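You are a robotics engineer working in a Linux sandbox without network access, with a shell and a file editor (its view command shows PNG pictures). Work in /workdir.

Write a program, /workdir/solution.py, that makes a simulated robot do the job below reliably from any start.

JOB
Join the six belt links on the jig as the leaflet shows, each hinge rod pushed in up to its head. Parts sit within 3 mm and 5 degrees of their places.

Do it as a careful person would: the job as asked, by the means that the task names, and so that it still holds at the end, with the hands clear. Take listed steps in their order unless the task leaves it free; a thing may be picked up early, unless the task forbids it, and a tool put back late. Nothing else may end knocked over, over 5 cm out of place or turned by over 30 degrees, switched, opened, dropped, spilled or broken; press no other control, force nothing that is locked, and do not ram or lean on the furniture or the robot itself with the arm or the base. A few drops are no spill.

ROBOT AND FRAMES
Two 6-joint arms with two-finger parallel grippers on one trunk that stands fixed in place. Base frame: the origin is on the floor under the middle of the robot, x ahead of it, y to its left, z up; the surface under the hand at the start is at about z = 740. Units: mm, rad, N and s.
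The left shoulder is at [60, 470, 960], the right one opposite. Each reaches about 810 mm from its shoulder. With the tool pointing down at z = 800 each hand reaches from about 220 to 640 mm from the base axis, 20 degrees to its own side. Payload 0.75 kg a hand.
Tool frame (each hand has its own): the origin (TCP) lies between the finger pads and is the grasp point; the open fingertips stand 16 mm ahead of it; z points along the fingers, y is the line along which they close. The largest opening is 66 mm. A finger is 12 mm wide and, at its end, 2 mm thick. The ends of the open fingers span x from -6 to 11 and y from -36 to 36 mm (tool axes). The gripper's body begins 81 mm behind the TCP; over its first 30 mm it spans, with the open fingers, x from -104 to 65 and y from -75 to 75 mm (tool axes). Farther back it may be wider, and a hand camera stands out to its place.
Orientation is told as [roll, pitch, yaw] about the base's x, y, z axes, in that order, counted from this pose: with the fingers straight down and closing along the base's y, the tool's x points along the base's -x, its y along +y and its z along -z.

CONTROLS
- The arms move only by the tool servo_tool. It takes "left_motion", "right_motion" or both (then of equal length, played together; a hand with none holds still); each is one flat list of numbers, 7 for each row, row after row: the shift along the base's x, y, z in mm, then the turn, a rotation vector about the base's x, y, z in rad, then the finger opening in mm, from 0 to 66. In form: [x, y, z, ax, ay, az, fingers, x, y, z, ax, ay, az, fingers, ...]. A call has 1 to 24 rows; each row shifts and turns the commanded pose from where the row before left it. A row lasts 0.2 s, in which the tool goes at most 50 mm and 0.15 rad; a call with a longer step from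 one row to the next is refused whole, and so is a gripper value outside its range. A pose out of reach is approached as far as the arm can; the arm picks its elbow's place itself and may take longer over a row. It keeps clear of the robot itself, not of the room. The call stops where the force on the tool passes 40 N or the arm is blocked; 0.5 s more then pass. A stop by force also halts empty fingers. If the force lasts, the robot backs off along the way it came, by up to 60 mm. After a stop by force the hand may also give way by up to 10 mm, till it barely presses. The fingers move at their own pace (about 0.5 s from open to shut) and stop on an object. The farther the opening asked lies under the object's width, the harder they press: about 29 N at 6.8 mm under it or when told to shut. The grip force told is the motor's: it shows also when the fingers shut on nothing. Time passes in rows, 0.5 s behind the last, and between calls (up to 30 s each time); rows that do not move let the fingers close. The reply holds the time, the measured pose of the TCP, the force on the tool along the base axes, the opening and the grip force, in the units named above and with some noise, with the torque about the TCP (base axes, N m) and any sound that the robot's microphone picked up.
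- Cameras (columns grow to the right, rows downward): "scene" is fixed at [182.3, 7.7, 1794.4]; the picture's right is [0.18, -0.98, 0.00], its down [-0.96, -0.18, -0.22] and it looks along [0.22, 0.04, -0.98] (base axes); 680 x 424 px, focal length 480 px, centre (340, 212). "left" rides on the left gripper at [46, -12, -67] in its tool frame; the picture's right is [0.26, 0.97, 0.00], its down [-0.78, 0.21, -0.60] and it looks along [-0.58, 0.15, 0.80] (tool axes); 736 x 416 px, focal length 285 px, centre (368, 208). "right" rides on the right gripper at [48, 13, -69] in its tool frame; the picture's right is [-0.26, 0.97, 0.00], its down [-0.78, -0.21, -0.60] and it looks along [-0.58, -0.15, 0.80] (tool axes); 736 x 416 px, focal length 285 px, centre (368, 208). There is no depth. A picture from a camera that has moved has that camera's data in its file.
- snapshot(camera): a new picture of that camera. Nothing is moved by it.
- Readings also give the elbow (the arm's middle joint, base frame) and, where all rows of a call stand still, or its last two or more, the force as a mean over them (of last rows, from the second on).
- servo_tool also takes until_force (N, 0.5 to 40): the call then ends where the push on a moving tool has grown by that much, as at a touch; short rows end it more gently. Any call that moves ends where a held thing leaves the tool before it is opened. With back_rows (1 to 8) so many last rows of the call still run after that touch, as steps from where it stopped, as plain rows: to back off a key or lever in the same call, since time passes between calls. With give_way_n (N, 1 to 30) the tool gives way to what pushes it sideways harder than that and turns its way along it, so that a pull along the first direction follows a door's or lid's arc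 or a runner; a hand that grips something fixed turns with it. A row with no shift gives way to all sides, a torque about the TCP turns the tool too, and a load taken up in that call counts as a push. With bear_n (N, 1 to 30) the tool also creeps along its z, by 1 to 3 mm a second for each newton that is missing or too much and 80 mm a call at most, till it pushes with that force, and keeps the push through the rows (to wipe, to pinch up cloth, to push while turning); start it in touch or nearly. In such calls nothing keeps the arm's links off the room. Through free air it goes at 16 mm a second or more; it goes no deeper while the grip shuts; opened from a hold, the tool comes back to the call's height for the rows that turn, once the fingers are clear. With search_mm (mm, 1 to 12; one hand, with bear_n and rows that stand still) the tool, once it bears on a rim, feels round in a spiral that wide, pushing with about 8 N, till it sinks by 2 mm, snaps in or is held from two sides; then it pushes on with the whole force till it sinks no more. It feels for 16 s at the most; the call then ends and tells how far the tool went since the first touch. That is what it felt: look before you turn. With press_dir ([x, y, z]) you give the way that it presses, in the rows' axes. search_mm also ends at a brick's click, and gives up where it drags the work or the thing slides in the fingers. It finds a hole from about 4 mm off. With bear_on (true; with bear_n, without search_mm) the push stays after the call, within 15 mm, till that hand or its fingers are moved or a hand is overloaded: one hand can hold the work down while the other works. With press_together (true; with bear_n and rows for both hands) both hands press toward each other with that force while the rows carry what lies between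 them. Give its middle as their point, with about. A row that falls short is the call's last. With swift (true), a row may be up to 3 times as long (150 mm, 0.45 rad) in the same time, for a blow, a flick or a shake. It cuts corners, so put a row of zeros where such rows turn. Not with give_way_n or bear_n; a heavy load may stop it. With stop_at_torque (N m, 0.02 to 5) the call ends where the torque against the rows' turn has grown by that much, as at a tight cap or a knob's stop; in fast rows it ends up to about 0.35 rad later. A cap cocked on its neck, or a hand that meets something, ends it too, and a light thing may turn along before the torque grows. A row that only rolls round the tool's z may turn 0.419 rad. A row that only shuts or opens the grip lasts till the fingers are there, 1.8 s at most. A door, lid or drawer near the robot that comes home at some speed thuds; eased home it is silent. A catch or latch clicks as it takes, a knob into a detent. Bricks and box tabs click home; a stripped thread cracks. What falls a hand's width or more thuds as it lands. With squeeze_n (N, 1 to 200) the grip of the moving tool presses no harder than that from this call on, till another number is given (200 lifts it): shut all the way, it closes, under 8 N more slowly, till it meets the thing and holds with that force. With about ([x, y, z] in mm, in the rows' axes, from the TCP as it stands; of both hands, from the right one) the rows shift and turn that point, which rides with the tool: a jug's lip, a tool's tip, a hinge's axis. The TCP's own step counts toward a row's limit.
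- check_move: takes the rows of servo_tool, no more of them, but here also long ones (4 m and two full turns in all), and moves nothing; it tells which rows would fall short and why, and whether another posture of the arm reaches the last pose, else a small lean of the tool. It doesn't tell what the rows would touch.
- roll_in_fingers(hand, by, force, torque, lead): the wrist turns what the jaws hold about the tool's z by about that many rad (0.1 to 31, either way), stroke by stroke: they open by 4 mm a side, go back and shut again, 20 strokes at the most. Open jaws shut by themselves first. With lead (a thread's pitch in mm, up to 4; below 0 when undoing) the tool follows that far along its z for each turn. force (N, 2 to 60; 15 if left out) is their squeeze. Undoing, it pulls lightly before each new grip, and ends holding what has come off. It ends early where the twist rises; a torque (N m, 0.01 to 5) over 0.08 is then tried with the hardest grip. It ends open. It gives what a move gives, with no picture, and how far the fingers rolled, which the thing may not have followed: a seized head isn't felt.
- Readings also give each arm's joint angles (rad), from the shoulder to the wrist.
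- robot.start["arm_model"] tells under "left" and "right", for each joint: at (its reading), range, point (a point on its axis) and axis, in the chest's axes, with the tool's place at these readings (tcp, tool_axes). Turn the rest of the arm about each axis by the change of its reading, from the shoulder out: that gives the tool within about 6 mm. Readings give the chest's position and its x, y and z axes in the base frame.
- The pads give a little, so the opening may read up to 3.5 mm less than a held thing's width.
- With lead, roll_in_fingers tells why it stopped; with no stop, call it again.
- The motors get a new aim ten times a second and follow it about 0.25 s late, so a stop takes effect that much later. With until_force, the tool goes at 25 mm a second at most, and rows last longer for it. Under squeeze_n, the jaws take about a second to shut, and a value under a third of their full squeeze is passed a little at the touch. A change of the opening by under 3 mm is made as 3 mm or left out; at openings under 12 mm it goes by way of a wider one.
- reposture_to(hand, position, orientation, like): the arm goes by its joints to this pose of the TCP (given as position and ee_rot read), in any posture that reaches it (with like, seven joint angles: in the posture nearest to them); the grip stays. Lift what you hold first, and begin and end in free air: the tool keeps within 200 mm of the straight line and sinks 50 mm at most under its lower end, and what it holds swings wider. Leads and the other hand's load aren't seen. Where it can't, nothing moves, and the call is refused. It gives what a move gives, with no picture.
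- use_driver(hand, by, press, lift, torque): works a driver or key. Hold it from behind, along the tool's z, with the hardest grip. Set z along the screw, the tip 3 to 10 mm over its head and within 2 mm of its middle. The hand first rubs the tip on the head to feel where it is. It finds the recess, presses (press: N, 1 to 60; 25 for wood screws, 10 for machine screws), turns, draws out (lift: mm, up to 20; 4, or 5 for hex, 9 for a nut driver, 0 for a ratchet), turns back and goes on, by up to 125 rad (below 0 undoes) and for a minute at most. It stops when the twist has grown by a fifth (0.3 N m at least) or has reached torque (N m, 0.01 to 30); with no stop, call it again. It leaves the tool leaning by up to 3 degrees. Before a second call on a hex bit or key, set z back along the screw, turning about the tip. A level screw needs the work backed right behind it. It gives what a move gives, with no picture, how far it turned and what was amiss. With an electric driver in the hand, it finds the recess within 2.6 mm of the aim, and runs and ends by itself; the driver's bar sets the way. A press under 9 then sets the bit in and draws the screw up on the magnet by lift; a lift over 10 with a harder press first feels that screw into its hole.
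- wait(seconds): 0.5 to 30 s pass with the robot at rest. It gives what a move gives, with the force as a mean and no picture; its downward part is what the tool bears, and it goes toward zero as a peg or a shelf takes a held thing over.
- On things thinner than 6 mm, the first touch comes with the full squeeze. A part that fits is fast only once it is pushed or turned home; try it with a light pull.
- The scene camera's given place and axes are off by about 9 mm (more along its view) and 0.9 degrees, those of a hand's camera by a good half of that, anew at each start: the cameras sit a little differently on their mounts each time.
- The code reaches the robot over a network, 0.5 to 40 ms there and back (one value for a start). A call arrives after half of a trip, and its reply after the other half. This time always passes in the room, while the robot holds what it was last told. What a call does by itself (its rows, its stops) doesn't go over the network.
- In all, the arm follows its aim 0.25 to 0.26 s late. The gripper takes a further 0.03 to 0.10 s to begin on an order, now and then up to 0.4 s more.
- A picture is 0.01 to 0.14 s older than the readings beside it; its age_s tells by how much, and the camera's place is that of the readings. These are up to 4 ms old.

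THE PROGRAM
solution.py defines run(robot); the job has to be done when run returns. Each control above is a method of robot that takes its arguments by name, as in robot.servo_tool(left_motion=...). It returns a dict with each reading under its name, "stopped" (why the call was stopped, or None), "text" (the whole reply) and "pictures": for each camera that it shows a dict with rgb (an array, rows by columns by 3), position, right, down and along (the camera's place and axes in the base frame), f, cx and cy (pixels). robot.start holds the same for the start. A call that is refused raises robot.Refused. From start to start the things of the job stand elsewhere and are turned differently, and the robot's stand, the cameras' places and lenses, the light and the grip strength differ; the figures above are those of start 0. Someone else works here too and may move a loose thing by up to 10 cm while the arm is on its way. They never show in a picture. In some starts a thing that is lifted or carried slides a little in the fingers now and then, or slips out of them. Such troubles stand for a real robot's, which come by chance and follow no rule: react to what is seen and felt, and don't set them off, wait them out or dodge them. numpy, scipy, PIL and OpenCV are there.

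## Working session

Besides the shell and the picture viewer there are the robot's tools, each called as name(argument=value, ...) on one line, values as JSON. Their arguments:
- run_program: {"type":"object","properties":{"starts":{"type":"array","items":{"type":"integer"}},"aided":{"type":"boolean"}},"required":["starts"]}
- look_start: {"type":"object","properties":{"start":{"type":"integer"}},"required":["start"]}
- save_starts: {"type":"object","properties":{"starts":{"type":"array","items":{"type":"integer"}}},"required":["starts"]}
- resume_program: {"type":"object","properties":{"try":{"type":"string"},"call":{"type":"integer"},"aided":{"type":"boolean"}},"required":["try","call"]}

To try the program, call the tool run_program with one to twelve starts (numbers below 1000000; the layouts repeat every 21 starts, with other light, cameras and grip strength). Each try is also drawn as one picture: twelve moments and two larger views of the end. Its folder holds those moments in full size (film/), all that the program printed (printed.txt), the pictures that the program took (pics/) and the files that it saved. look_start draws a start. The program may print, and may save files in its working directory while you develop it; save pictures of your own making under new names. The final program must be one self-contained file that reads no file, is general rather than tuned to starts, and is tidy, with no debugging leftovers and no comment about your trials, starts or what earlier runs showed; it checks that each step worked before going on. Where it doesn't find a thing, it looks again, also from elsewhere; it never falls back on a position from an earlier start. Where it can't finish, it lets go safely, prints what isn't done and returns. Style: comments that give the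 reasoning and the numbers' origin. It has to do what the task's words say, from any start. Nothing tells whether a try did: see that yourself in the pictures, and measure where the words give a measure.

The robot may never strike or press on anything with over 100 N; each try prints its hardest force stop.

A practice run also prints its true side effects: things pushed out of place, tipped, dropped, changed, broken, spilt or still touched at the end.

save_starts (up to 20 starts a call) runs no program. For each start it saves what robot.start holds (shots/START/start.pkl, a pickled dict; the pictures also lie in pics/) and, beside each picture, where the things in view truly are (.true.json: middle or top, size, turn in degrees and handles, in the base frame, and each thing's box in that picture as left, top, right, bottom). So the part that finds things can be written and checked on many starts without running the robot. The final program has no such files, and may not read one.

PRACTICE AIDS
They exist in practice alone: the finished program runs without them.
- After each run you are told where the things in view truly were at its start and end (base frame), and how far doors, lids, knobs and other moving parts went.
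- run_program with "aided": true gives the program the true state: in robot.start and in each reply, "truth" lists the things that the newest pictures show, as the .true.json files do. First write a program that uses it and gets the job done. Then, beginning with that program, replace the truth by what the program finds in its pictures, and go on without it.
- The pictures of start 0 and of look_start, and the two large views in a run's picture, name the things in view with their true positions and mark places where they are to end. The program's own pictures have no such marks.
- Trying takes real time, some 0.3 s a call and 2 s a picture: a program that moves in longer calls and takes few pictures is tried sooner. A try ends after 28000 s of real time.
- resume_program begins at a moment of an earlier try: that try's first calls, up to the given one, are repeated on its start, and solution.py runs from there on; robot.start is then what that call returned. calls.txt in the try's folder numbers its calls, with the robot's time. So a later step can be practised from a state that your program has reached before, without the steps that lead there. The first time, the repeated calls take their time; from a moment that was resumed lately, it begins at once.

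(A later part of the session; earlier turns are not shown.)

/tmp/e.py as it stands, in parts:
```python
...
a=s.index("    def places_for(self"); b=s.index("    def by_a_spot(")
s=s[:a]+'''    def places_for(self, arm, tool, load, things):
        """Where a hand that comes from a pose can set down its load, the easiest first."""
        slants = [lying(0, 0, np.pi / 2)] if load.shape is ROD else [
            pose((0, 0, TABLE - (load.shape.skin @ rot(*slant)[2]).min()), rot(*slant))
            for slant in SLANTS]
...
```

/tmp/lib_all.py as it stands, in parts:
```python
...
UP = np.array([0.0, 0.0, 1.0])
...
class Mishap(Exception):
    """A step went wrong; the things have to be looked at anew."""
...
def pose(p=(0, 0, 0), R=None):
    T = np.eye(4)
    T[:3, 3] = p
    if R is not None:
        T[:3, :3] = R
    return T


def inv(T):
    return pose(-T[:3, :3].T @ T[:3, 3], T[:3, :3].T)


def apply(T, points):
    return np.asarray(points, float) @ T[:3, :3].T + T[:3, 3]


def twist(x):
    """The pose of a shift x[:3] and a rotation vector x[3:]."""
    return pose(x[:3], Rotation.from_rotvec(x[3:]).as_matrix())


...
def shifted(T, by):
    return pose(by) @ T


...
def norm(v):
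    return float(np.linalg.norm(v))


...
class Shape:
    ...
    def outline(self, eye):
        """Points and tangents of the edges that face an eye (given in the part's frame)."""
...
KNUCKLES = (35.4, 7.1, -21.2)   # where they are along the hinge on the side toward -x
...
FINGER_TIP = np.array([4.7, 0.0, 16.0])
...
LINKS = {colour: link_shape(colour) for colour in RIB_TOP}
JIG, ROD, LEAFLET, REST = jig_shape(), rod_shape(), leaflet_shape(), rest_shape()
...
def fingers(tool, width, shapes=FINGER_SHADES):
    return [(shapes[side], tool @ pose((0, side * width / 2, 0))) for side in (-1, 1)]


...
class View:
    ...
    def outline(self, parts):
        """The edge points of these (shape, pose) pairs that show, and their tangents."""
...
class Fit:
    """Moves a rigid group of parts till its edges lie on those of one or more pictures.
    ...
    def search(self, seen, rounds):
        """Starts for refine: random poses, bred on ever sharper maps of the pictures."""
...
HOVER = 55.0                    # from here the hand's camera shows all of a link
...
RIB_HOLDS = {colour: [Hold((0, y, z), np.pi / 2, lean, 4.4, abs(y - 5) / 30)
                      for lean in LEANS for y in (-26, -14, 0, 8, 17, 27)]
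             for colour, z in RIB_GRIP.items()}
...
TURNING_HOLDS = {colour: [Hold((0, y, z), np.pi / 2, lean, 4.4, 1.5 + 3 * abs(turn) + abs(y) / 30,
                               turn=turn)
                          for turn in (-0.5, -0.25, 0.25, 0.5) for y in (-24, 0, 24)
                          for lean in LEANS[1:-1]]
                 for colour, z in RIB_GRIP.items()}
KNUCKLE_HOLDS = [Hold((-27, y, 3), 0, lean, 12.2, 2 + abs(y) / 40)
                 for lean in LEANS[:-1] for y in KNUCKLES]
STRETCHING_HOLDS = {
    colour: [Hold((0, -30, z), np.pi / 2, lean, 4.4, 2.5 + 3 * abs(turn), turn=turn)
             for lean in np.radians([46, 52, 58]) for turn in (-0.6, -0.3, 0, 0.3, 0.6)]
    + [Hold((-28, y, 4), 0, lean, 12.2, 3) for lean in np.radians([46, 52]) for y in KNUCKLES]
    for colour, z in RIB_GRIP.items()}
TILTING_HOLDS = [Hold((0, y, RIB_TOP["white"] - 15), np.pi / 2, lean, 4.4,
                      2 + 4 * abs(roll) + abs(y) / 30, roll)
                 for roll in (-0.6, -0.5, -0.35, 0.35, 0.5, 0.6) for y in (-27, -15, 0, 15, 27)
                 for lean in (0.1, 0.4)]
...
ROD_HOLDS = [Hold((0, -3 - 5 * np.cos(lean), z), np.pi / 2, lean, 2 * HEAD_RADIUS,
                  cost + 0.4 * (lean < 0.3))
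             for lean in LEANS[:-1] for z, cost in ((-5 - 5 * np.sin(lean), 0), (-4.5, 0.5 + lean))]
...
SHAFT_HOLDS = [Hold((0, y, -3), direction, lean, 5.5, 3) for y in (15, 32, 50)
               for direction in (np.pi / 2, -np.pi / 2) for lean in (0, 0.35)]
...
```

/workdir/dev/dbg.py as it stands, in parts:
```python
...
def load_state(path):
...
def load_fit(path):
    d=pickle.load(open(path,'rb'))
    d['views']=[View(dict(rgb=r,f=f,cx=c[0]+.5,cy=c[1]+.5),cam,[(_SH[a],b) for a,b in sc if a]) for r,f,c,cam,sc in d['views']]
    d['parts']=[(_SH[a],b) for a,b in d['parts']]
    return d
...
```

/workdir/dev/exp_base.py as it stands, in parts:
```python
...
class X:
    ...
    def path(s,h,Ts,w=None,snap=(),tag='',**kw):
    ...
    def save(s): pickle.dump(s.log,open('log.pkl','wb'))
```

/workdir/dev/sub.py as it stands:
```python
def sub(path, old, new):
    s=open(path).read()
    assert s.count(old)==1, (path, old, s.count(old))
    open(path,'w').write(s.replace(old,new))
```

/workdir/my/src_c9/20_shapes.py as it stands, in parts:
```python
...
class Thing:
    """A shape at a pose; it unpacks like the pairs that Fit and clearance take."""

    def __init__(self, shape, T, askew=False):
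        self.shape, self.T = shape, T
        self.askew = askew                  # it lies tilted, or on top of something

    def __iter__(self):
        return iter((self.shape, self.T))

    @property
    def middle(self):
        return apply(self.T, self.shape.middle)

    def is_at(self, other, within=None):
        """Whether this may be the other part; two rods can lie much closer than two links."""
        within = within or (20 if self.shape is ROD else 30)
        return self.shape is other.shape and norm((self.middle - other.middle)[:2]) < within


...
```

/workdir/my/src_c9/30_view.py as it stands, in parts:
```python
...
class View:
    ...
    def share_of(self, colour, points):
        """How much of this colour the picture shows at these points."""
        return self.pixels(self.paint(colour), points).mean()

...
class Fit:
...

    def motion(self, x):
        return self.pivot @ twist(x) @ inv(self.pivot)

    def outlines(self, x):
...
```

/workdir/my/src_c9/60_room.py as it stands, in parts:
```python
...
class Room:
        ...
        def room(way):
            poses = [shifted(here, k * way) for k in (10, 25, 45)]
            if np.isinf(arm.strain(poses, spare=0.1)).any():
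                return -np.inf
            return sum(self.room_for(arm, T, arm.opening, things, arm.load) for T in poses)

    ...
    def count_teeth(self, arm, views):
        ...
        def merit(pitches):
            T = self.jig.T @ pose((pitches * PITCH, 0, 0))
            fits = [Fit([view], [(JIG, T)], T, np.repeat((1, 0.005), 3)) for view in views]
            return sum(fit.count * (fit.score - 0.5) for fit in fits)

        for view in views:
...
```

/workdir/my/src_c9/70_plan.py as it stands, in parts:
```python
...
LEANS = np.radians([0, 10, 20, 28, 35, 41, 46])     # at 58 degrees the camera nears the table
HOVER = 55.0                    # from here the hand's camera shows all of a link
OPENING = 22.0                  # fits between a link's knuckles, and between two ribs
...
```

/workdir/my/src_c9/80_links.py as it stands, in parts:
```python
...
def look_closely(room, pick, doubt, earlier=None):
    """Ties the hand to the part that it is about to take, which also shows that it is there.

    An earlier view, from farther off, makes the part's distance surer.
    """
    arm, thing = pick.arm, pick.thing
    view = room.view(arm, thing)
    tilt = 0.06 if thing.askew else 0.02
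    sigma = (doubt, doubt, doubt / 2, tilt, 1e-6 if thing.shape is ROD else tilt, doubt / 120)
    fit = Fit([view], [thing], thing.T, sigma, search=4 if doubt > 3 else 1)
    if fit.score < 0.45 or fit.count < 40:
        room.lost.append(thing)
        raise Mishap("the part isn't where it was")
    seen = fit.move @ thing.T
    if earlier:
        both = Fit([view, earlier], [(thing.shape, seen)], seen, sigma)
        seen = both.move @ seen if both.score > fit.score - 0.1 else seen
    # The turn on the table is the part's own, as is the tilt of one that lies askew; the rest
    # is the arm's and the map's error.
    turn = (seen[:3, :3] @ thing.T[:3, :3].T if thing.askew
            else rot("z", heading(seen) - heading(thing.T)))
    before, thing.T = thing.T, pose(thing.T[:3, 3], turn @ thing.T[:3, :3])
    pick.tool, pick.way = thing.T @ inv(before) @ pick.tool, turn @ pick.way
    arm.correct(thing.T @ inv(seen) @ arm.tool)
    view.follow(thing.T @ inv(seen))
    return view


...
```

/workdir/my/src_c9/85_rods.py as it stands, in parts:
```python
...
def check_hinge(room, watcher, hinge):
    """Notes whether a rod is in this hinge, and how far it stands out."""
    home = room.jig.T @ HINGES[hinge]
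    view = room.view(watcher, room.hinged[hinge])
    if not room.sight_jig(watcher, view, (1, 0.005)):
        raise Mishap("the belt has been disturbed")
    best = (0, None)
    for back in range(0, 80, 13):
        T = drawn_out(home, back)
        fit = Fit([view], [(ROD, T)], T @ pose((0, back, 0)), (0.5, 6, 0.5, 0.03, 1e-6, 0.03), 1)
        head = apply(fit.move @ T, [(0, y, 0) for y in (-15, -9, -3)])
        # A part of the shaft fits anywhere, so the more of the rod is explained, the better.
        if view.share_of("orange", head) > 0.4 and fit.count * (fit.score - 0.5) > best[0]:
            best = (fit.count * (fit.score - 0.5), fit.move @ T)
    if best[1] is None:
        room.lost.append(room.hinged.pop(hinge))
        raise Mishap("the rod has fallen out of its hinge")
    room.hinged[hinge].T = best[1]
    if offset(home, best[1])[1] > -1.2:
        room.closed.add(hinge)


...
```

```bash
cd /workdir && n=$(grep -n MISHAP runs/030_start43/log.txt | head -1 | cut -d: -f1); sed -n "$((n-62)),$((n))p" runs/030_start43/log.txt | grep -v "approach\|grip" | cut -c1-200
```

```text
[236|542]     fit77 look_closely sc 0.51 n 682 mv [-0.5  1.2 -1.3][0.3 0.5 0.1]
[244|553]     fit78 check_link_in_hand sc 0.54 n 263 mv [ 1.4  0.1 -1. ][-0.6 -1.5 -0.3]
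[247|559]     fit79 check_link_in_hand sc 0.52 n 264 mv [-0.1 -0.  -0. ][0.1 0.4 0.1]
[247|559]     fit80 fitted sc 0.43 n 189 mv [-7.8 -2.1 -4.6][-0.1 -0.8 -0.3]
[247|559]     fit81 fitted sc 0.43 n 189 mv [-8.5 -2.6 -4.7][-0.5 -0.6 -0.1]
[256|585] SURVEY belt 3 hinged [] links [('b', 523, 437), ('y', 363, 158), ('w', 399, -9)] rods 5 spotted 0
[256|585] TAKE yellow right cost 0.6 at [362.7 158.4 740. ] lean 41 tip [ 0.   0.  21.3] w 22.0 slide [0. 0. 0.] way [-0. -0. -1.]
[262|610]     fit82 look_closely sc 0.75 n 296 mv [ 2.7  0.8 -1.3][-0.  -0.4 -0.6]
[265|614]     fit83 look_closely sc 0.71 n 396 mv [ 0.2 -0.2  0.4][0.1 0.1 0.1]
[265|614]     fit84 look_closely sc 0.68 n 691 mv [-0.1 -0.1 -0.1][-0.1 -0.2  0. ]
[273|625]     fit85 check_link_in_hand sc 0.66 n 337 mv [-0.7  0.   0.3][-0.5  0.4 -0.1]
[277|631]     fit86 check_link_in_hand sc 0.69 n 340 mv [ 0.1  0.2 -0.2][ 0.   0.1 -0.2]
[277|631]     fit87 fitted sc 0.70 n 923 mv [ 0.7 -0.2 -0.6][-0.3  0.3  0.3]
[277|631]       learn right n=6 off [ 13.8  -1.8  -2.7 -48.8  40.7 -41.4] shift [ 9.2  9.1 -1.7] local [-0.9  0.7  0.7][-0.1 -0.  -0.2]
[282|639]     fit88 check_link_in_hand sc 0.68 n 338 mv [-0. -0.  0.][-0.  -0.1  0. ]
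[282|639]     fit89 fitted sc 0.73 n 454 mv [ 0.1  0.5 -0.3][ 0.1 -0.   0.1]
[282|639]       learn right n=7 off [ 13.7  -1.8  -2.6 -48.9  40.6 -41.4] shift [ 9.1  9.2 -1.6] local [-0.5  0.1  0.4][-0.   0.  -0.1]
[285|643]     fit90 check_link_in_hand sc 0.67 n 339 mv [-0.   0.   0.1][-0.2  0.  -0. ]
[285|643]     fit91 fitted sc 0.72 n 509 mv [-0.2  0.  -0.2][0. 0. 0.]
[285|643]       learn right n=7 off [ 13.7  -1.8  -2.6 -48.9  40.6 -41.4] shift [ 9.1  9.2 -1.6] local [-0.5  0.1  0.1][-0. -0. -0.]
[294|660]     fit92 fitted sc 0.81 n 403 mv [ 0.2 -0.1 -0. ][-0.1 -0.1 -0.1]
[294|660]       learn right n=8 off [ 13.5  -1.7  -2.8 -48.8  40.9 -41.4] shift [ 9.   9.3 -1.6] local [-0.4  0.2  0.1][-0.   0.1 -0.2]
[294|660]     fit93 seat_link sc 0.77 n 255 mv [ 0.1 -0.   0.1][-0.4 -0.1 -0.4]
[298|675] SURVEY belt 4 hinged [] links [('b', 523, 437), ('w', 399, -9)] rods 5 spotted 0
[298|675] TAKE white right cost 0.9 at [399.5  -9.1 740. ] lean 20 tip [ 0.   8.  34.7] w 12.4 slide [-20.   0.   0.] way [-0. -0. -1.]
[303|700]     fit94 look_closely sc 0.78 n 322 mv [ 0.5  0.1 -0.9][-0.1 -0.1  0. ]
[306|704]     fit95 look_closely sc 0.77 n 352 mv [0.4 0.3 0.4][-0.2 -0.1 -0. ]
[306|704]     fit96 look_closely sc 0.70 n 670 mv [-0.1 -0.2 -0. ][-0.1 -0.   0.2]
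[316|717]     fit97 check_link_in_hand sc 0.73 n 389 mv [-1.2  0.  -0.8][ 0.1  0.1 -0. ]
[319|722]     fit98 check_link_in_hand sc 0.72 n 389 mv [ 0.  -0.1 -0. ][-0.3  0.2 -0.1]
[319|722]     fit99 fitted sc 0.68 n 1019 mv [ 0.2 -0.9 -0.9][-0.6  0.4  0.2]
[319|722]       learn right n=9 off [ 13.   -1.5  -3.1 -49.5  40.9 -41.2] shift [ 8.6  9.5 -1.6] local [-0.6  0.4 -0. ][-0.2 -0.3 -0.1]
[324|730]     fit100 check_link_in_hand sc 0.73 n 389 mv [ 0.1  0.  -0.2][0.1 0.  0.1]
[324|730]     fit101 fitted sc 0.75 n 474 mv [ 0.8 -0.1  0. ][-0.  -0.2 -0.1]
[324|730]       learn right n=10 off [ 13.1  -1.4  -2.8 -50.   40.8 -40.5] shift [ 8.6  9.6 -1.5] local [0.1 0.5 0.2][-0.2 -0.2 -0.2]
[328|736]     fit102 check_link_in_hand sc 0.73 n 389 mv [-0. -0.  0.][-0.  0. -0.]
[328|736]     fit103 fitted sc 0.78 n 497 mv [-0.1  0.4  0.1][-0.1 -0.1 -0. ]
[328|736]       learn right n=10 off [ 13.1  -1.4  -2.8 -50.   40.8 -40.5] shift [ 8.6  9.6 -1.5] local [0.  0.1 0.2][-0.2 -0.1 -0.2]
[334|746]     fit104 fitted sc 0.77 n 521 mv [-0.  -0.2 -0.4][ 0.1 -0.1 -0. ]
[334|746]       learn right n=10 off [ 13.1  -1.4  -2.8 -50.   40.8 -40.5] shift [ 8.6  9.6 -1.5] local [ 0.1  0.3 -0.2][-0.2  0.  -0.3]
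[334|746]     fit105 seat_link sc 0.79 n 295 mv [-0.4 -0.5  0.2][-0.7  0.   0. ]
[338|760] SURVEY belt 5 hinged [] links [('b', 523, 437)] rods 5 spotted 0
[338|760] TAKE blue left cost 0.1 at [523.  437.4 740. ] lean 28 tip [ 0.   8.  20.3] w 22.0 slide [0. 0. 0.] way [-0. -0. -1.]
[342|777]     fit106 look_closely sc 0.44 n 241 mv [22.5  9.6 -0.9][ 0.2 -0.2  0.2]
[342|777] MISHAP the part isn't where it was ['work', 'move_a_link', 'take', 'take', 'look_closely']
```

View /workdir/runs/030_start43/f106a.jpg

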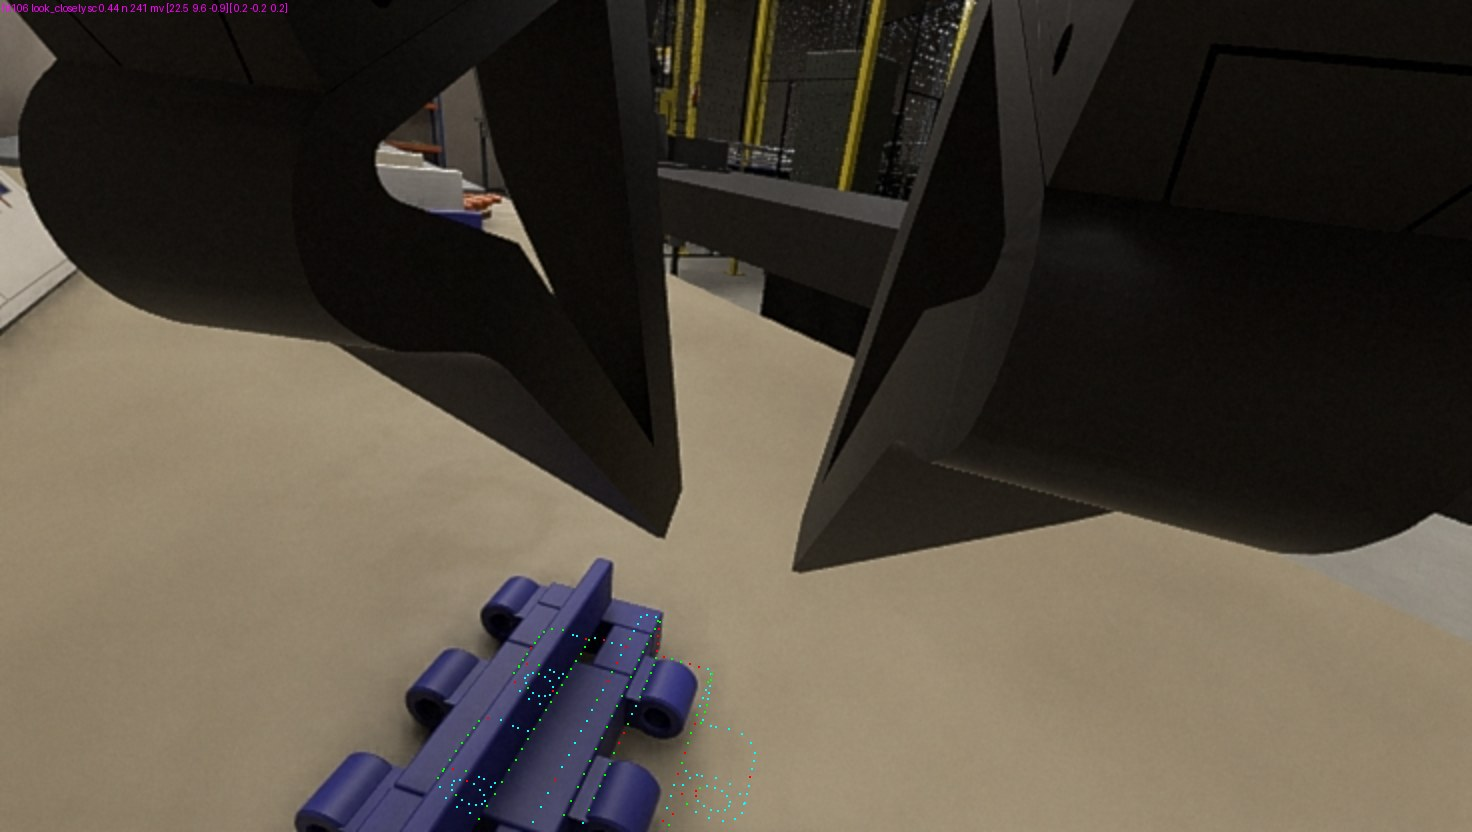

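```bash
cd /workdir && n=$(grep -n "fit77 " runs/030_start43/log.txt | head -1 | cut -d: -f1); sed -n "$((n-12)),$((n+14))p" runs/030_start43/log.txt | cut -c1-200; grep SURVEY runs/030_start43/log.txt | cut -c1-200 | head -12; python - <<'E'
from PIL import Image
W=Image.new('RGB',(1472,832))
for k,n in enumerate((75,76,78,80)):
    W.paste(Image.open(f'/workdir/runs/030_start43/f{n:03d}a.jpg').resize((736,416),Image.LANCZOS),(736*(k%2),416*(k//2)))
W.save('/workdir/my/a.png')
E
```

```text
[214|484]     fit72 fitted sc 0.77 n 448 mv [-0.   0.1 -0.1][-0.  -0.1  0. ]
[214|484]       learn right n=5 off [ 14.9  -2.7  -1.3 -48.5  40.1 -40.8] shift [10.   8.8 -1.8] local [-0.8 -0.2  0. ][-0.1 -0.2 -0.1]
[219|496]     approach right ok=True n=5 miss [0.8 0.4 0.3] turn [ 0.  -0.1  0. ] lag [  2.    1.2 -21.6  13.7   8.8  -6.7] F [-0.6  0.4  1.8]
[221|500]     grip right 22.0 -> 22.0 miss before [-0.1 -0.2 -1.7] F [-2.  -2.2  2.6]
[224|502]     fit73 fitted sc 0.79 n 557 mv [ 0.4  0.3 -0.4][-0.1  0.  -0.1]
[224|502]       learn right n=5 off [ 14.9  -2.7  -1.3 -48.5  40.1 -40.8] shift [10.   8.8 -1.8] local [-0.2 -0.5 -0.2][-0.1 -0.2 -0.3]
[224|502]     fit74 seat_link sc 0.75 n 282 mv [ 0.3  0.  -0.4][-0.2  0.5  0.2]
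[228|517] SURVEY belt 3 hinged [] links [('b', 523, 437), ('y', 336, 403), ('w', 399, -9)] rods 5 spotted 0
[228|517] TAKE yellow left cost 0.1 at [335.8 403.2 740. ] lean 28 tip [ 0.   8.  20.3] w 22.0 slide [0. 0. 0.] way [-0. -0. -1.]
[233|538]     fit75 look_closely sc 0.57 n 391 mv [ 3.  33.5 -2.4][-0.7 -0.3 -0.4]
[234|541]     approach left ok=True n=1 miss [ 1.1 -1.8 -2.3] turn [-0.2 -0.1 -0.3] lag [ 17.5   7.4   6.9  -9.5 -31.4   8.9] F [ 1.2 -0.9  2.3]
[236|542]     fit76 look_closely sc 0.65 n 290 mv [ 0.9 -0.2  0.1][-0.2 -0.   0.2]
[236|542]     fit77 look_closely sc 0.51 n 682 mv [-0.5  1.2 -1.3][0.3 0.5 0.1]
[238|547]     approach left ok=True n=2 miss [-1.1 -0.8  0.4] turn [-0.4  0.  -0.2] lag [ 16.8  20.4  -0.9  -7.4 -37.5   5.6] F [ 1.1 -0.4  3.3]
[241|551]     grip left 0 -> 4.0 miss before [ 0.7 -1.  -0. ] F [ 0.9 -1.1  6.6]
[244|553]     fit78 check_link_in_hand sc 0.54 n 263 mv [ 1.4  0.1 -1. ][-0.6 -1.5 -0.3]
[247|559]     fit79 check_link_in_hand sc 0.52 n 264 mv [-0.1 -0.  -0. ][0.1 0.4 0.1]
[247|559]     fit80 fitted sc 0.43 n 189 mv [-7.8 -2.1 -4.6][-0.1 -0.8 -0.3]
[247|559]     fit81 fitted sc 0.43 n 189 mv [-8.5 -2.6 -4.7][-0.5 -0.6 -0.1]
[249|564]     approach left ok=True n=2 miss [-1.2  1.9 -1.6] turn [ 0.4  0.2 -0.2] lag [ 12.8   4.2 -12.  -17.3 -14.8   6.4] F [ 1.4 -1.7  1.8]
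[251|568]     grip left 22.0 -> 22.0 miss before [-1.2  1.7 -3.2] F [-0.1  0.9  2.2]
[256|585] SURVEY belt 3 hinged [] links [('b', 523, 437), ('y', 363, 158), ('w', 399, -9)] rods 5 spotted 0
[256|585] TAKE yellow right cost 0.6 at [362.7 158.4 740. ] lean 41 tip [ 0.   0.  21.3] w 22.0 slide [0. 0. 0.] way [-0. -0. -1.]
[262|610]     fit82 look_closely sc 0.75 n 296 mv [ 2.7  0.8 -1.3][-0.  -0.4 -0.6]
[263|612]     approach right ok=True n=1 miss [-0.   0.1 -0.8] turn [ 0.1  0.2 -0.2] lag [ -1.9   1.2 -26.3   8.7  21.8  -7.7] F [-1.1 -4.   2.2]
[265|614]     fit83 look_closely sc 0.71 n 396 mv [ 0.2 -0.2  0.4][0.1 0.1 0.1]
[265|614]     fit84 look_closely sc 0.68 n 691 mv [-0.1 -0.1 -0.1][-0.1 -0.2  0. ]
[12|29] SURVEY belt 0 hinged [] links [('b', 523, 437), ('b', 526, 217), ('b', 561, -59), ('y', 336, 403), ('w', 399, -9), ('w', 561, 43)] rods 5 spotted 0
[27|72] SURVEY belt 0 hinged [] links [('b', 523, 437), ('b', 526, 217), ('b', 561, -59), ('y', 336, 403), ('w', 399, -9), ('w', 561, 43)] rods 5 spotted 0
[42|116] SURVEY belt 0 hinged [] links [('b', 523, 437), ('b', 526, 217), ('b', 561, -59), ('y', 336, 403), ('w', 399, -9), ('w', 561, 43)] rods 5 spotted 0
[74|189] SURVEY belt 0 hinged [] links [('b', 523, 437), ('b', 340, 86), ('b', 526, 217), ('y', 336, 403), ('w', 399, -9), ('w', 561, 43)] rods 5 spotted 0
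[106|258] SURVEY belt 0 hinged [] links [('b', 523, 437), ('b', 340, 86), ('b', 526, 217), ('y', 336, 403), ('w', 580, 92), ('w', 399, -9)] rods 5 spotted 0
[145|337] SURVEY belt 1 hinged [] links [('b', 523, 437), ('b', 340, 86), ('y', 336, 403), ('w', 580, 92), ('w', 399, -9)] rods 5 spotted 0
[185|422] SURVEY belt 2 hinged [] links [('b', 523, 437), ('b', 340, 86), ('y', 336, 403), ('w', 399, -9)] rods 5 spotted 0
[228|517] SURVEY belt 3 hinged [] links [('b', 523, 437), ('y', 336, 403), ('w', 399, -9)] rods 5 spotted 0
[256|585] SURVEY belt 3 hinged [] links [('b', 523, 437), ('y', 363, 158), ('w', 399, -9)] rods 5 spotted 0
[298|675] SURVEY belt 4 hinged [] links [('b', 523, 437), ('w', 399, -9)] rods 5 spotted 0
[338|760] SURVEY belt 5 hinged [] links [('b', 523, 437)] rods 5 spotted 0
[349|796] SURVEY belt 5 hinged [] links [('b', 523, 437)] rods 5 spotted 0
```

View /workdir/my/a.png

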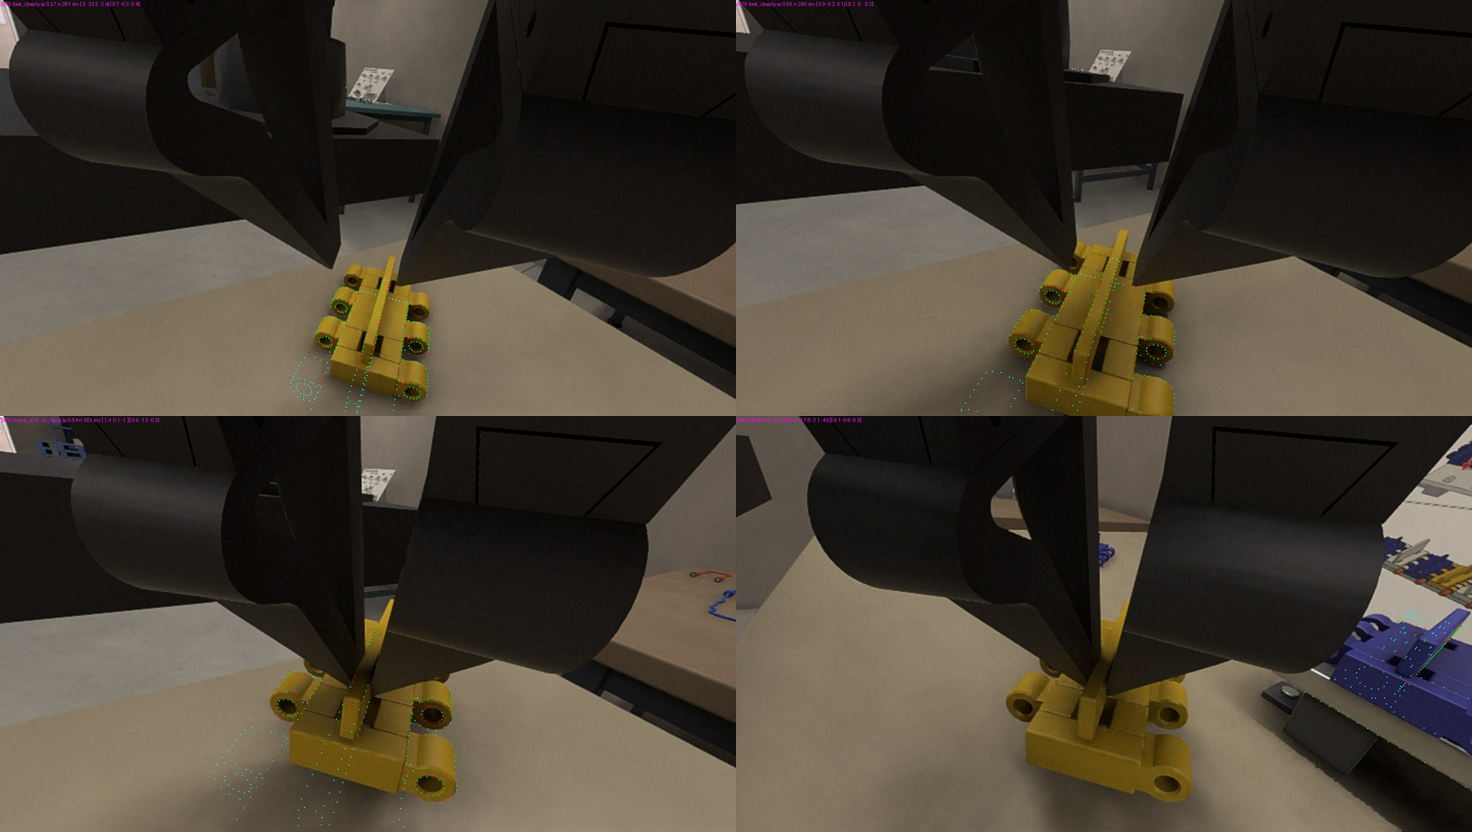

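```bash
cd /workdir && cat > /tmp/s.py <<'E'
import glob,re,numpy as np
rows=[]
for f in sorted(glob.glob('runs/0[123]*_start*/log.txt')):
    take=None
    for l in open(f):
        if ' TAKE ' in l: take=l.split('TAKE')[1].split()[:2]; k=0
        m=re.search(r'fit(\d+) look_closely sc (\S+) n (\d+) mv \[(.*?)\]\[(.*?)\]',l)
        if m and take:
            k+=1
            mv=np.array(m[4].split(),float); 
            rows.append((f.split('/')[1],int(m[1]),take[0],take[1],k,float(m[2]),int(m[3]),mv))
for rod in (0,1):
  for k in (1,2):
    R=[r for r in rows if r[4]==k and (r[2]=='orange')==rod and r[5]>=0.45 and r[0][:3]>='017']
    d=np.array([np.linalg.norm(r[7]) for r in R]); s=np.array([r[5] for r in R])
    print('rod',rod,'look',k,len(R),'move pct',np.percentile(d,[50,90,99,100]).round(1),'score pct',np.percentile(s,[0,1,5,50]).round(2))
    for r in R:
        if np.linalg.norm(r[7])>(11 if k==1 else 4) or r[5]<0.58: print('   ',r)
E
python /tmp/s.py
```

```text
rod 0 look 1 418 move pct [ 2.7  5.8 29.1 37.3] score pct [0.51 0.64 0.68 0.76]
    ('017_start11', 33, 'blue', 'left', 1, 0.75, 234, array([ 1.4, 10.6,  2.6]))
    ('017_start11', 57, 'white', 'left', 1, 0.78, 227, array([11.8,  4.2,  2.4]))
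    ('029_start1058', 41, 'blue', 'left', 1, 0.72, 219, array([26.4, 26.2, -2.6]))
    ('029_start1058', 72, 'yellow', 'right', 1, 0.61, 368, array([21.2, 21. , -0.2]))
    ('029_start1058', 73, 'yellow', 'right', 1, 0.51, 491, array([21.2, 20.7, -0.6]))
    ('029_start1058', 74, 'yellow', 'right', 1, 0.51, 492, array([21. , 20.7, -0.2]))
    ('029_start1058', 85, 'yellow', 'right', 1, 0.65, 324, array([-19. ,  18.5,  -1.4]))
    ('029_start1058', 115, 'white', 'right', 1, 0.67, 337, array([-19.8,  18.9,  -0.8]))
    ('030_start1058', 101, 'blue', 'left', 1, 0.76, 278, array([-0.1, 11.3, -0.7]))
    ('030_start43', 75, 'yellow', 'left', 1, 0.57, 391, array([ 3. , 33.5, -2.4]))
rod 0 look 2 413 move pct [0.5 0.9 1.3 2.2] score pct [0.47 0.61 0.65 0.73]
    ('029_start1058', 75, 'yellow', 'right', 2, 0.47, 419, array([0.1, 0.5, 0.1]))
    ('029_start1058', 86, 'yellow', 'right', 2, 0.56, 400, array([ 0.2, -0.2,  0.4]))
rod 1 look 1 242 move pct [ 3.3  8.2 26.6 32.4] score pct [0.46 0.57 0.75 0.84]
    ('019_start38', 87, 'orange', 'ASKEW', 1, 0.66, 52, array([ 19.6, -18.3,  -3.4]))
    ('019_start38', 161, 'orange', 'ASKEW', 1, 0.55, 132, array([  2. , -26. ,  -0.5]))
    ('019_start38', 205, 'orange', 'ASKEW', 1, 0.46, 60, array([-2.5,  8.1,  2. ]))
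    ('019_start38', 229, 'orange', 'ASKEW', 1, 0.52, 79, array([  7.9, -22.9,   8.5]))
    ('019_start38', 254, 'orange', 'ASKEW', 1, 0.6, 111, array([ 1.6, 15.3,  1.8]))
    ('019_start38', 311, 'orange', 'right', 1, 0.9, 86, array([-31.9,   5.4,   2.1]))
    ('019_start38', 328, 'orange', 'ASKEW', 1, 0.61, 122, array([-11.6,   3.5, -10.2]))
    ('019_start38', 360, 'orange', 'ASKEW', 1, 0.85, 122, array([-3.3, 29.8, -4.4]))
    ('029_start1050', 98, 'orange', 'right', 1, 0.78, 124, array([12.2,  1.6,  1.3]))
    ('029_start1050', 133, 'orange', 'right', 1, 0.77, 124, array([10.5,  3. ,  2.4]))
    ('030_start1050', 120, 'orange', 'right', 1, 0.8, 123, array([11. ,  3.3, -0.7]))
    ('030_start1050', 156, 'orange', 'right', 1, 0.79, 124, array([12.6,  2.8,  1.9]))
    ('030_start1050', 231, 'orange', 'right', 1, 0.82, 123, array([11.2,  2.7,  0.4]))
rod 1 look 2 241 move pct [0.7 1.3 2.1 4.9] score pct [0.45 0.51 0.76 0.85]
    ('017_start31', 102, 'orange', 'left', 2, 0.45, 126, array([-0. ,  1.1,  0.2]))
    ('019_start38', 88, 'orange', 'ASKEW', 2, 0.51, 69, array([ 4.7, -1.2, -0.5]))
    ('019_start38', 206, 'orange', 'ASKEW', 2, 0.47, 95, array([-0.1, -1. , -0.8]))
    ('019_start38', 230, 'orange', 'ASKEW', 2, 0.52, 114, array([ 0.3, -2.5,  0.5]))
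```

```bash
cd /workdir && cat > /tmp/al.py <<'E'
import sys; sys.path.insert(0,'dev')
from dbg import *
import re
out=[]
for f in sorted(glob.glob('runs/030_start*/log.txt'))+sorted(glob.glob('runs/029_start1050/log.txt')):
    take=None
    for l in open(f):
        if ' TAKE ' in l: take=l.split('TAKE')[1].split()[:2]; k=0
        m=re.search(r'fit(\d+) look_closely sc (\S+) n (\d+)',l)
        if m and take:
            k+=1
            if k==1 and take[0]!='orange':
                d=load_fit(f[:-7]+f'f{int(m[1]):03d}.pkl'); shape,T=d['parts'][0]; seen=d['move']@T
                o=[Fit(d['views'],[(shape,P)],P,d['sigma']) for P in (seen@pose((0,s*28.3,0)) for s in (-1,1))]
                out.append((float(m[2])-max(x.score for x in o),f.split('/')[1],m[1],take[0],m[2],m[3],[(round(x.score,2),x.count) for x in o]))
for r in sorted(out)[:22]: print(r)
print(len(out))
E
time python /tmp/al.py
```

```text
(-0.16218160235679202, '030_start43', '75', 'yellow', '0.57', '391', [(0.5, 245), (0.73, 481)])
(-0.04396694691119363, '030_start49', '63', 'blue', '0.26', '236', [(0.3, 95), (0.26, 380)])
(-0.009918839865001972, '030_start42', '27', 'white', '0.28', '295', [(0.29, 193), (0.24, 469)])
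(-0.007710174417822846, '030_start42', '92', 'white', '0.88', '80', [(0.89, 17), (0.41, 177)])
(-0.00708558841529755, '030_start50', '39', 'white', '0.14', '247', [(0.15, 113), (0.13, 372)])
(-0.0028230077601414383, '030_start41', '27', 'blue', '0.69', '234', [(0.69, 106), (0.48, 365)])
(-4.666322720746352e-05, '030_start48', '81', 'white', '0.11', '229', [(0.11, 101), (0.1, 354)])
(0.0033453677481715127, '030_start46', '27', 'blue', '0.71', '248', [(0.71, 106), (0.49, 391)])
(0.008705722531820226, '030_start48', '69', 'yellow', '0.78', '294', [(0.77, 153), (0.51, 433)])
(0.011014506837614513, '030_start43', '106', 'blue', '0.44', '241', [(0.36, 386), (0.43, 99)])
(0.011178191254656578, '030_start49', '57', 'blue', '0.73', '277', [(0.72, 137), (0.47, 423)])
(0.018821548864100146, '029_start1050', '56', 'yellow', '0.75', '283', [(0.73, 144), (0.49, 433)])
(0.019701946188384944, '029_start1050', '16', 'blue', '0.72', '274', [(0.7, 135), (0.49, 420)])
(0.021854404630800572, '030_start45', '81', 'white', '0.77', '264', [(0.75, 121), (0.51, 415)])
(0.024646648290455486, '029_start1050', '40', 'blue', '0.71', '388', [(0.5, 481), (0.69, 244)])
(0.024965314062244226, '030_start46', '75', 'white', '0.77', '242', [(0.75, 111), (0.5, 388)])
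(0.02818315637865909, '030_start1050', '34', 'blue', '0.75', '278', [(0.72, 136), (0.49, 420)])
(0.0285642601070748, '030_start49', '33', 'blue', '0.71', '285', [(0.68, 145), (0.46, 426)])
(0.028965865377213018, '030_start50', '54', 'blue', '0.75', '265', [(0.49, 408), (0.72, 125)])
(0.029143753759933166, '030_start44', '87', 'blue', '0.69', '427', [(0.66, 302), (0.55, 346)])
(0.030549056985284873, '030_start45', '105', 'blue', '0.67', '238', [(0.64, 97), (0.45, 383)])
(0.033187962510404456, '030_start1058', '101', 'blue', '0.76', '278', [(0.73, 146), (0.53, 402)])
109
real	0m7.240s
user	0m5.575s
sys	0m0.583s
```

```bash
cd /workdir && python - <<'E'
import sys; sys.path.insert(0,'dev')
from sub import sub
sub('src/30_view.py','''    def motion(self, x):
        return self.pivot @ twist(x) @ inv(self.pivot)
''','''    @property
    def support(self):
        """For choosing between fits of which more or less shows: the more edges met, the better."""
        return self.count * (self.score - 0.5)

    def motion(self, x):
        return self.pivot @ twist(x) @ inv(self.pivot)
''')
sub('src/60_room.py','''            fits = [Fit([view], [(JIG, T)], T, np.repeat((1, 0.005), 3)) for view in views]
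            return sum(fit.count * (fit.score - 0.5) for fit in fits)
''','''            return sum(Fit([view], [(JIG, T)], T, np.repeat((1, 0.005), 3)).support
                       for view in views)
''')
sub('src/85_rods.py','''        if view.share_of("orange", head) > 0.4 and fit.count * (fit.score - 0.5) > best[0]:
            best = (fit.count * (fit.score - 0.5), fit.move @ T)
''','''        if view.share_of("orange", head) > 0.4 and fit.support > best[0]:
            best = (fit.support, fit.move @ T)
''')
sub('src/80_links.py','''    if fit.score < 0.45 or fit.count < 40:
        room.lost.append(thing)
        raise Mishap("the part isn't where it was")
    seen = fit.move @ thing.T
''','''    seen = fit.move @ thing.T
    # A link that has been pushed along itself also fits one knuckle off.
    aliases = [seen @ pose((0, side * (KNUCKLES[0] - KNUCKLES[1]), 0)) for side in (-1, 1)
               if thing.shape is not ROD and not earlier]
    misled = any(Fit([view], [(thing.shape, T)], T, sigma).support > fit.support for T in aliases)
    # Arm and map together are off by up to 13 mm; much more means that the part has been moved.
    moved = norm(apply(fit.move, thing.middle) - thing.middle) > 20
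    if fit.score < 0.45 or fit.count < 40 or misled or moved:
        room.lost.append(thing)
        raise Mishap("the part isn't where it was")
''')
sub('src/70_plan.py',"from here the hand's camera shows all of a link","from here the hand's camera shows most of a link")
E
awk 'length>100 {print FILENAME": "FNR}' src/*; sed -i 's/float(m\[2\])-max(x.score for x in o)/(float(m[2])-.5)*int(m[3])-max(x.support for x in o)/; s#runs/030_start\*/log.txt#runs/0[23][0-9]_start*/log.txt#' /tmp/al.py; time python /tmp/al.py
```

```text
(-120.99577645254497, '029_start1058', '73', 'yellow', '0.51', '491', [(0.4, 363), (0.79, 441)])
(-120.96703763625415, '029_start1058', '74', 'yellow', '0.51', '492', [(0.36, 408), (0.77, 458)])
(-89.09061620712802, '029_start1058', '72', 'yellow', '0.61', '368', [(0.51, 226), (0.76, 492)])
(-84.30935073361697, '030_start43', '75', 'yellow', '0.57', '391', [(0.5, 245), (0.73, 481)])
(-61.79402333344038, '029_start1058', '85', 'yellow', '0.65', '324', [(0.57, 193), (0.76, 426)])
(-51.37959291359363, '029_start1058', '115', 'white', '0.67', '337', [(0.63, 200), (0.73, 465)])
(-49.924712985947956, '030_start48', '81', 'white', '0.11', '229', [(0.11, 101), (0.1, 354)])
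(-49.040671490928624, '030_start50', '39', 'white', '0.14', '247', [(0.15, 113), (0.13, 372)])
(-45.7643992430025, '029_start1058', '155', 'blue', '0.20', '257', [(0.21, 402), (0.23, 116)])
(-43.2814386770478, '029_start1058', '140', 'white', '0.28', '220', [(0.43, 78), (0.28, 344)])
(-42.24971825450173, '029_start1058', '41', 'blue', '0.72', '219', [(0.61, 92), (0.76, 350)])
(-38.016859956563394, '030_start49', '63', 'blue', '0.26', '236', [(0.3, 95), (0.26, 380)])
(-34.753074532444835, '029_start1058', '57', 'blue', '0.31', '271', [(0.36, 120), (0.28, 420)])
(-33.40293137721551, '029_start1058', '164', 'blue', '0.26', '271', [(0.27, 140), (0.22, 422)])
(-26.62981165805807, '029_start1058', '106', 'white', '0.40', '254', [(0.51, 108), (0.38, 400)])
(-24.354336093945378, '030_start42', '27', 'white', '0.28', '295', [(0.29, 193), (0.24, 469)])
(-17.56300932396107, '029_start1058', '25', 'white', '0.31', '355', [(0.29, 459), (0.27, 217)])
(-16.656327073052655, '025_start38', '133', 'blue', '0.38', '321', [(0.34, 438), (0.39, 195)])
(-15.858687732408047, '029_start1058', '9', 'blue', '0.39', '267', [(0.34, 396), (0.4, 132)])
(-7.429563823076163, '030_start43', '106', 'blue', '0.44', '241', [(0.36, 386), (0.43, 99)])
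(-2.879409397446821, '029_start1034', '87', 'blue', '0.16', '264', [(0.17, 266), (0.17, 313)])
(4.800000000000001, '029_start52', '33', 'blue', '0.90', '12', [(0.26, 110), (0.0, 0)])
252
real	0m13.552s
user	0m11.657s
sys	0m0.968s
```

```bash
cd /workdir && grep -B3 "fit33 " runs/029_start52/log.txt | cut -c1-200; cat > /tmp/h.py <<'E'
import sys; sys.path.insert(0,'dev')
from dbg import *
room=load_state('runs/029_start1034/state_462.pkl')
d=load_fit('runs/030_start43/f075.pkl'); v=d['views'][0]
def cnt(arm,shape,h,way,back=HOVER):
    T=shifted(h.before,-back*way); v.camera=T@arm.mount; v.screens=fingers(T,h.openings[0])
    return len(v.outline([(shape,np.eye(4))])[0])
for c in ('blue','white'):
  for name,holds in (('rib',RIB_HOLDS[c]),('turn',TURNING_HOLDS[c]),('knuckle',KNUCKLE_HOLDS),('stretch',STRETCHING_HOLDS[c]),('tilt',TILTING_HOLDS*(c=='white'))):
    for h in holds:
        n=[min(cnt(a,LINKS[c],h,w) for a in room.arms) for w in (-UP,h.before[:3,2])]
        if min(n)<90: print(c,name,round(np.degrees(np.arccos(-h.before[2,2]))),apply(h.T,FINGER_TIP).round(),n)
for h in ROD_HOLDS+SHAFT_HOLDS:
    n=[min(cnt(a,ROD,h,w) for a in room.arms) for w in (-UP,h.before[:3,2])]
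    if min(n)<70: print('rod',round(np.degrees(np.arccos(-h.before[2,2]))),apply(h.T,FINGER_TIP).round(),n)
E
python /tmp/h.py
```

```text
[130|287]     fit32 seat_link sc 0.77 n 216 mv [-0.3 -0.  -0.2][ 0.4  0.2 -0.1]
[134|301] SURVEY belt 2 hinged [] links [('b', 447, 270), ('b', 646, 546), ('y', 387, 508), ('w', 523, 431)] rods 5 spotted 0
[134|301] TAKE blue left cost 0.8 at [447.5 269.9 740. ] lean 46 tip [ 0.   8.  21.6] w 22.0 slide [0. 0. 0.] way [-0. -0. -1.]
[139|322]     fit33 look_closely sc 0.90 n 12 mv [0.6 2.2 0. ][ 0.   0.2 -0.4]
blue rib 46 [ 0. 27. 22.] [75, 342]
white rib 41 [ 0. 27. 36.] [68, 291]
white rib 46 [ 0. 17. 37.] [81, 337]
white rib 46 [ 0. 27. 37.] [50, 296]
white turn 41 [ 0. 24. 36.] [65, 221]
white turn 41 [ 0. 24. 36.] [72, 271]
white turn 41 [ 0. 24. 36.] [78, 257]
white turn 41 [ 0. 24. 36.] [72, 199]
white stretch 58 [  0. -30.  37.] [88, 409]
white stretch 58 [  0. -30.  37.] [85, 330]
white tilt 41 [ 0. 27. 37.] [83, 179]
white tilt 41 [ 0. 27. 37.] [86, 198]
rod 20 [ 0. 50. -1.] [66, 86]
```

```bash
cd /workdir && python - <<'E'
from PIL import Image
W=Image.new('RGB',(1472,416))
for k,p in enumerate(('029_start52/f033a.jpg','030_start42/f092a.jpg')):
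    W.paste(Image.open('/workdir/runs/'+p).resize((736,416),Image.LANCZOS),(736*k,0))
W.save('/workdir/my/a.png')
E
grep -B2 -A4 "fit92 " runs/030_start42/log.txt | cut -c1-200;  grep -A10 "fit33 " runs/029_start52/log.txt | cut -c1-200
```

```text
[282|641] SURVEY belt 4 hinged [] links [('b', 576, 348), ('w', 411, 436)] rods 5 spotted 0
[282|641] TAKE white left cost 0.5 at [411.3 436.1 740. ] lean 46 tip [ 0.   0.  36.6] w 22.0 slide [0. 0. 0.] way [-0. -0. -1.]
[287|660]     fit92 look_closely sc 0.88 n 80 mv [ 2.2 -2.  -0.3][ 0.  -0.7  0.2]
[288|662]     approach left ok=True n=1 miss [-1.5  0.7 -0.6] turn [-0.3  0.1  0.1] lag [ 20.9 -18.8  16.1  -4.  -17.7   6.2] F [-2.   0.3  2. ]
[290|663]     fit93 look_closely sc 0.79 n 294 mv [0.1 0.4 0.4][-0.5  0.3 -0.1]
[290|663]     fit94 look_closely sc 0.75 n 377 mv [-0.  -0.  -0.2][-0.1 -0.1  0.2]
[291|666]     approach left ok=True n=1 miss [-1.7 -0.4  0.4] turn [-0.1 -0.1 -0.2] lag [ 20.9 -18.8  16.1  -4.  -17.7   6.2] F [-0.1 -0.7  2.6]
[139|322]     fit33 look_closely sc 0.90 n 12 mv [0.6 2.2 0. ][ 0.   0.2 -0.4]
[139|322] MISHAP the part isn't where it was ['work', 'move_a_link', 'take', 'take', 'look_closely']
[146|338] SURVEY belt 2 hinged [] links [('b', 447, 270), ('b', 646, 546), ('y', 387, 508), ('w', 523, 431)] rods 5 spotted 0
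[151|356]     fit34 sight_jig sc 0.75 n 964 mv [-1.   1.1  1.6][ 0.4 -0.1  0.3]
[151|356]       learn left n=7 off [ -6.8  -3.6  -3.1  30.8 -34.4 -31.6] shift [ 1.   6.7 -2.5] local [-1.  -0.4  1.3][ 0.3 -0.1  0.2]
[151|356]     fit35 strays blue views 1 starts 1 cpu 0 [446.4 270.2 739.3] tilt 1 hd 166
[154|369] TAKE blue left cost 1.3 at [446.2 270.3 740. ] lean 41 tip [ 0.   0.  21.3] w 22.0 slide [0. 0. 0.] way [-0. -0. -1.]
[159|385]     fit36 look_closely sc 0.78 n 71 mv [0.  1.3 0.6][-0.2  0.2 -0.2]
[160|387]     approach left ok=True n=1 miss [-0.2  0.3 -0.4] turn [0.  0.  0.7] lag [ -3.7  21.8 -29.1 -33.6  12.9  36.2] F [0. 0. 3.]
[162|388]     fit37 look_closely sc 0.68 n 336 mv [-0.2 -1.2 -0.5][ 0.4 -0.6  0.3]
[162|388]     fit38 look_closely sc 0.69 n 408 mv [-0.1  0.3  0.1][ 0.3 -0.1  0.3]
```

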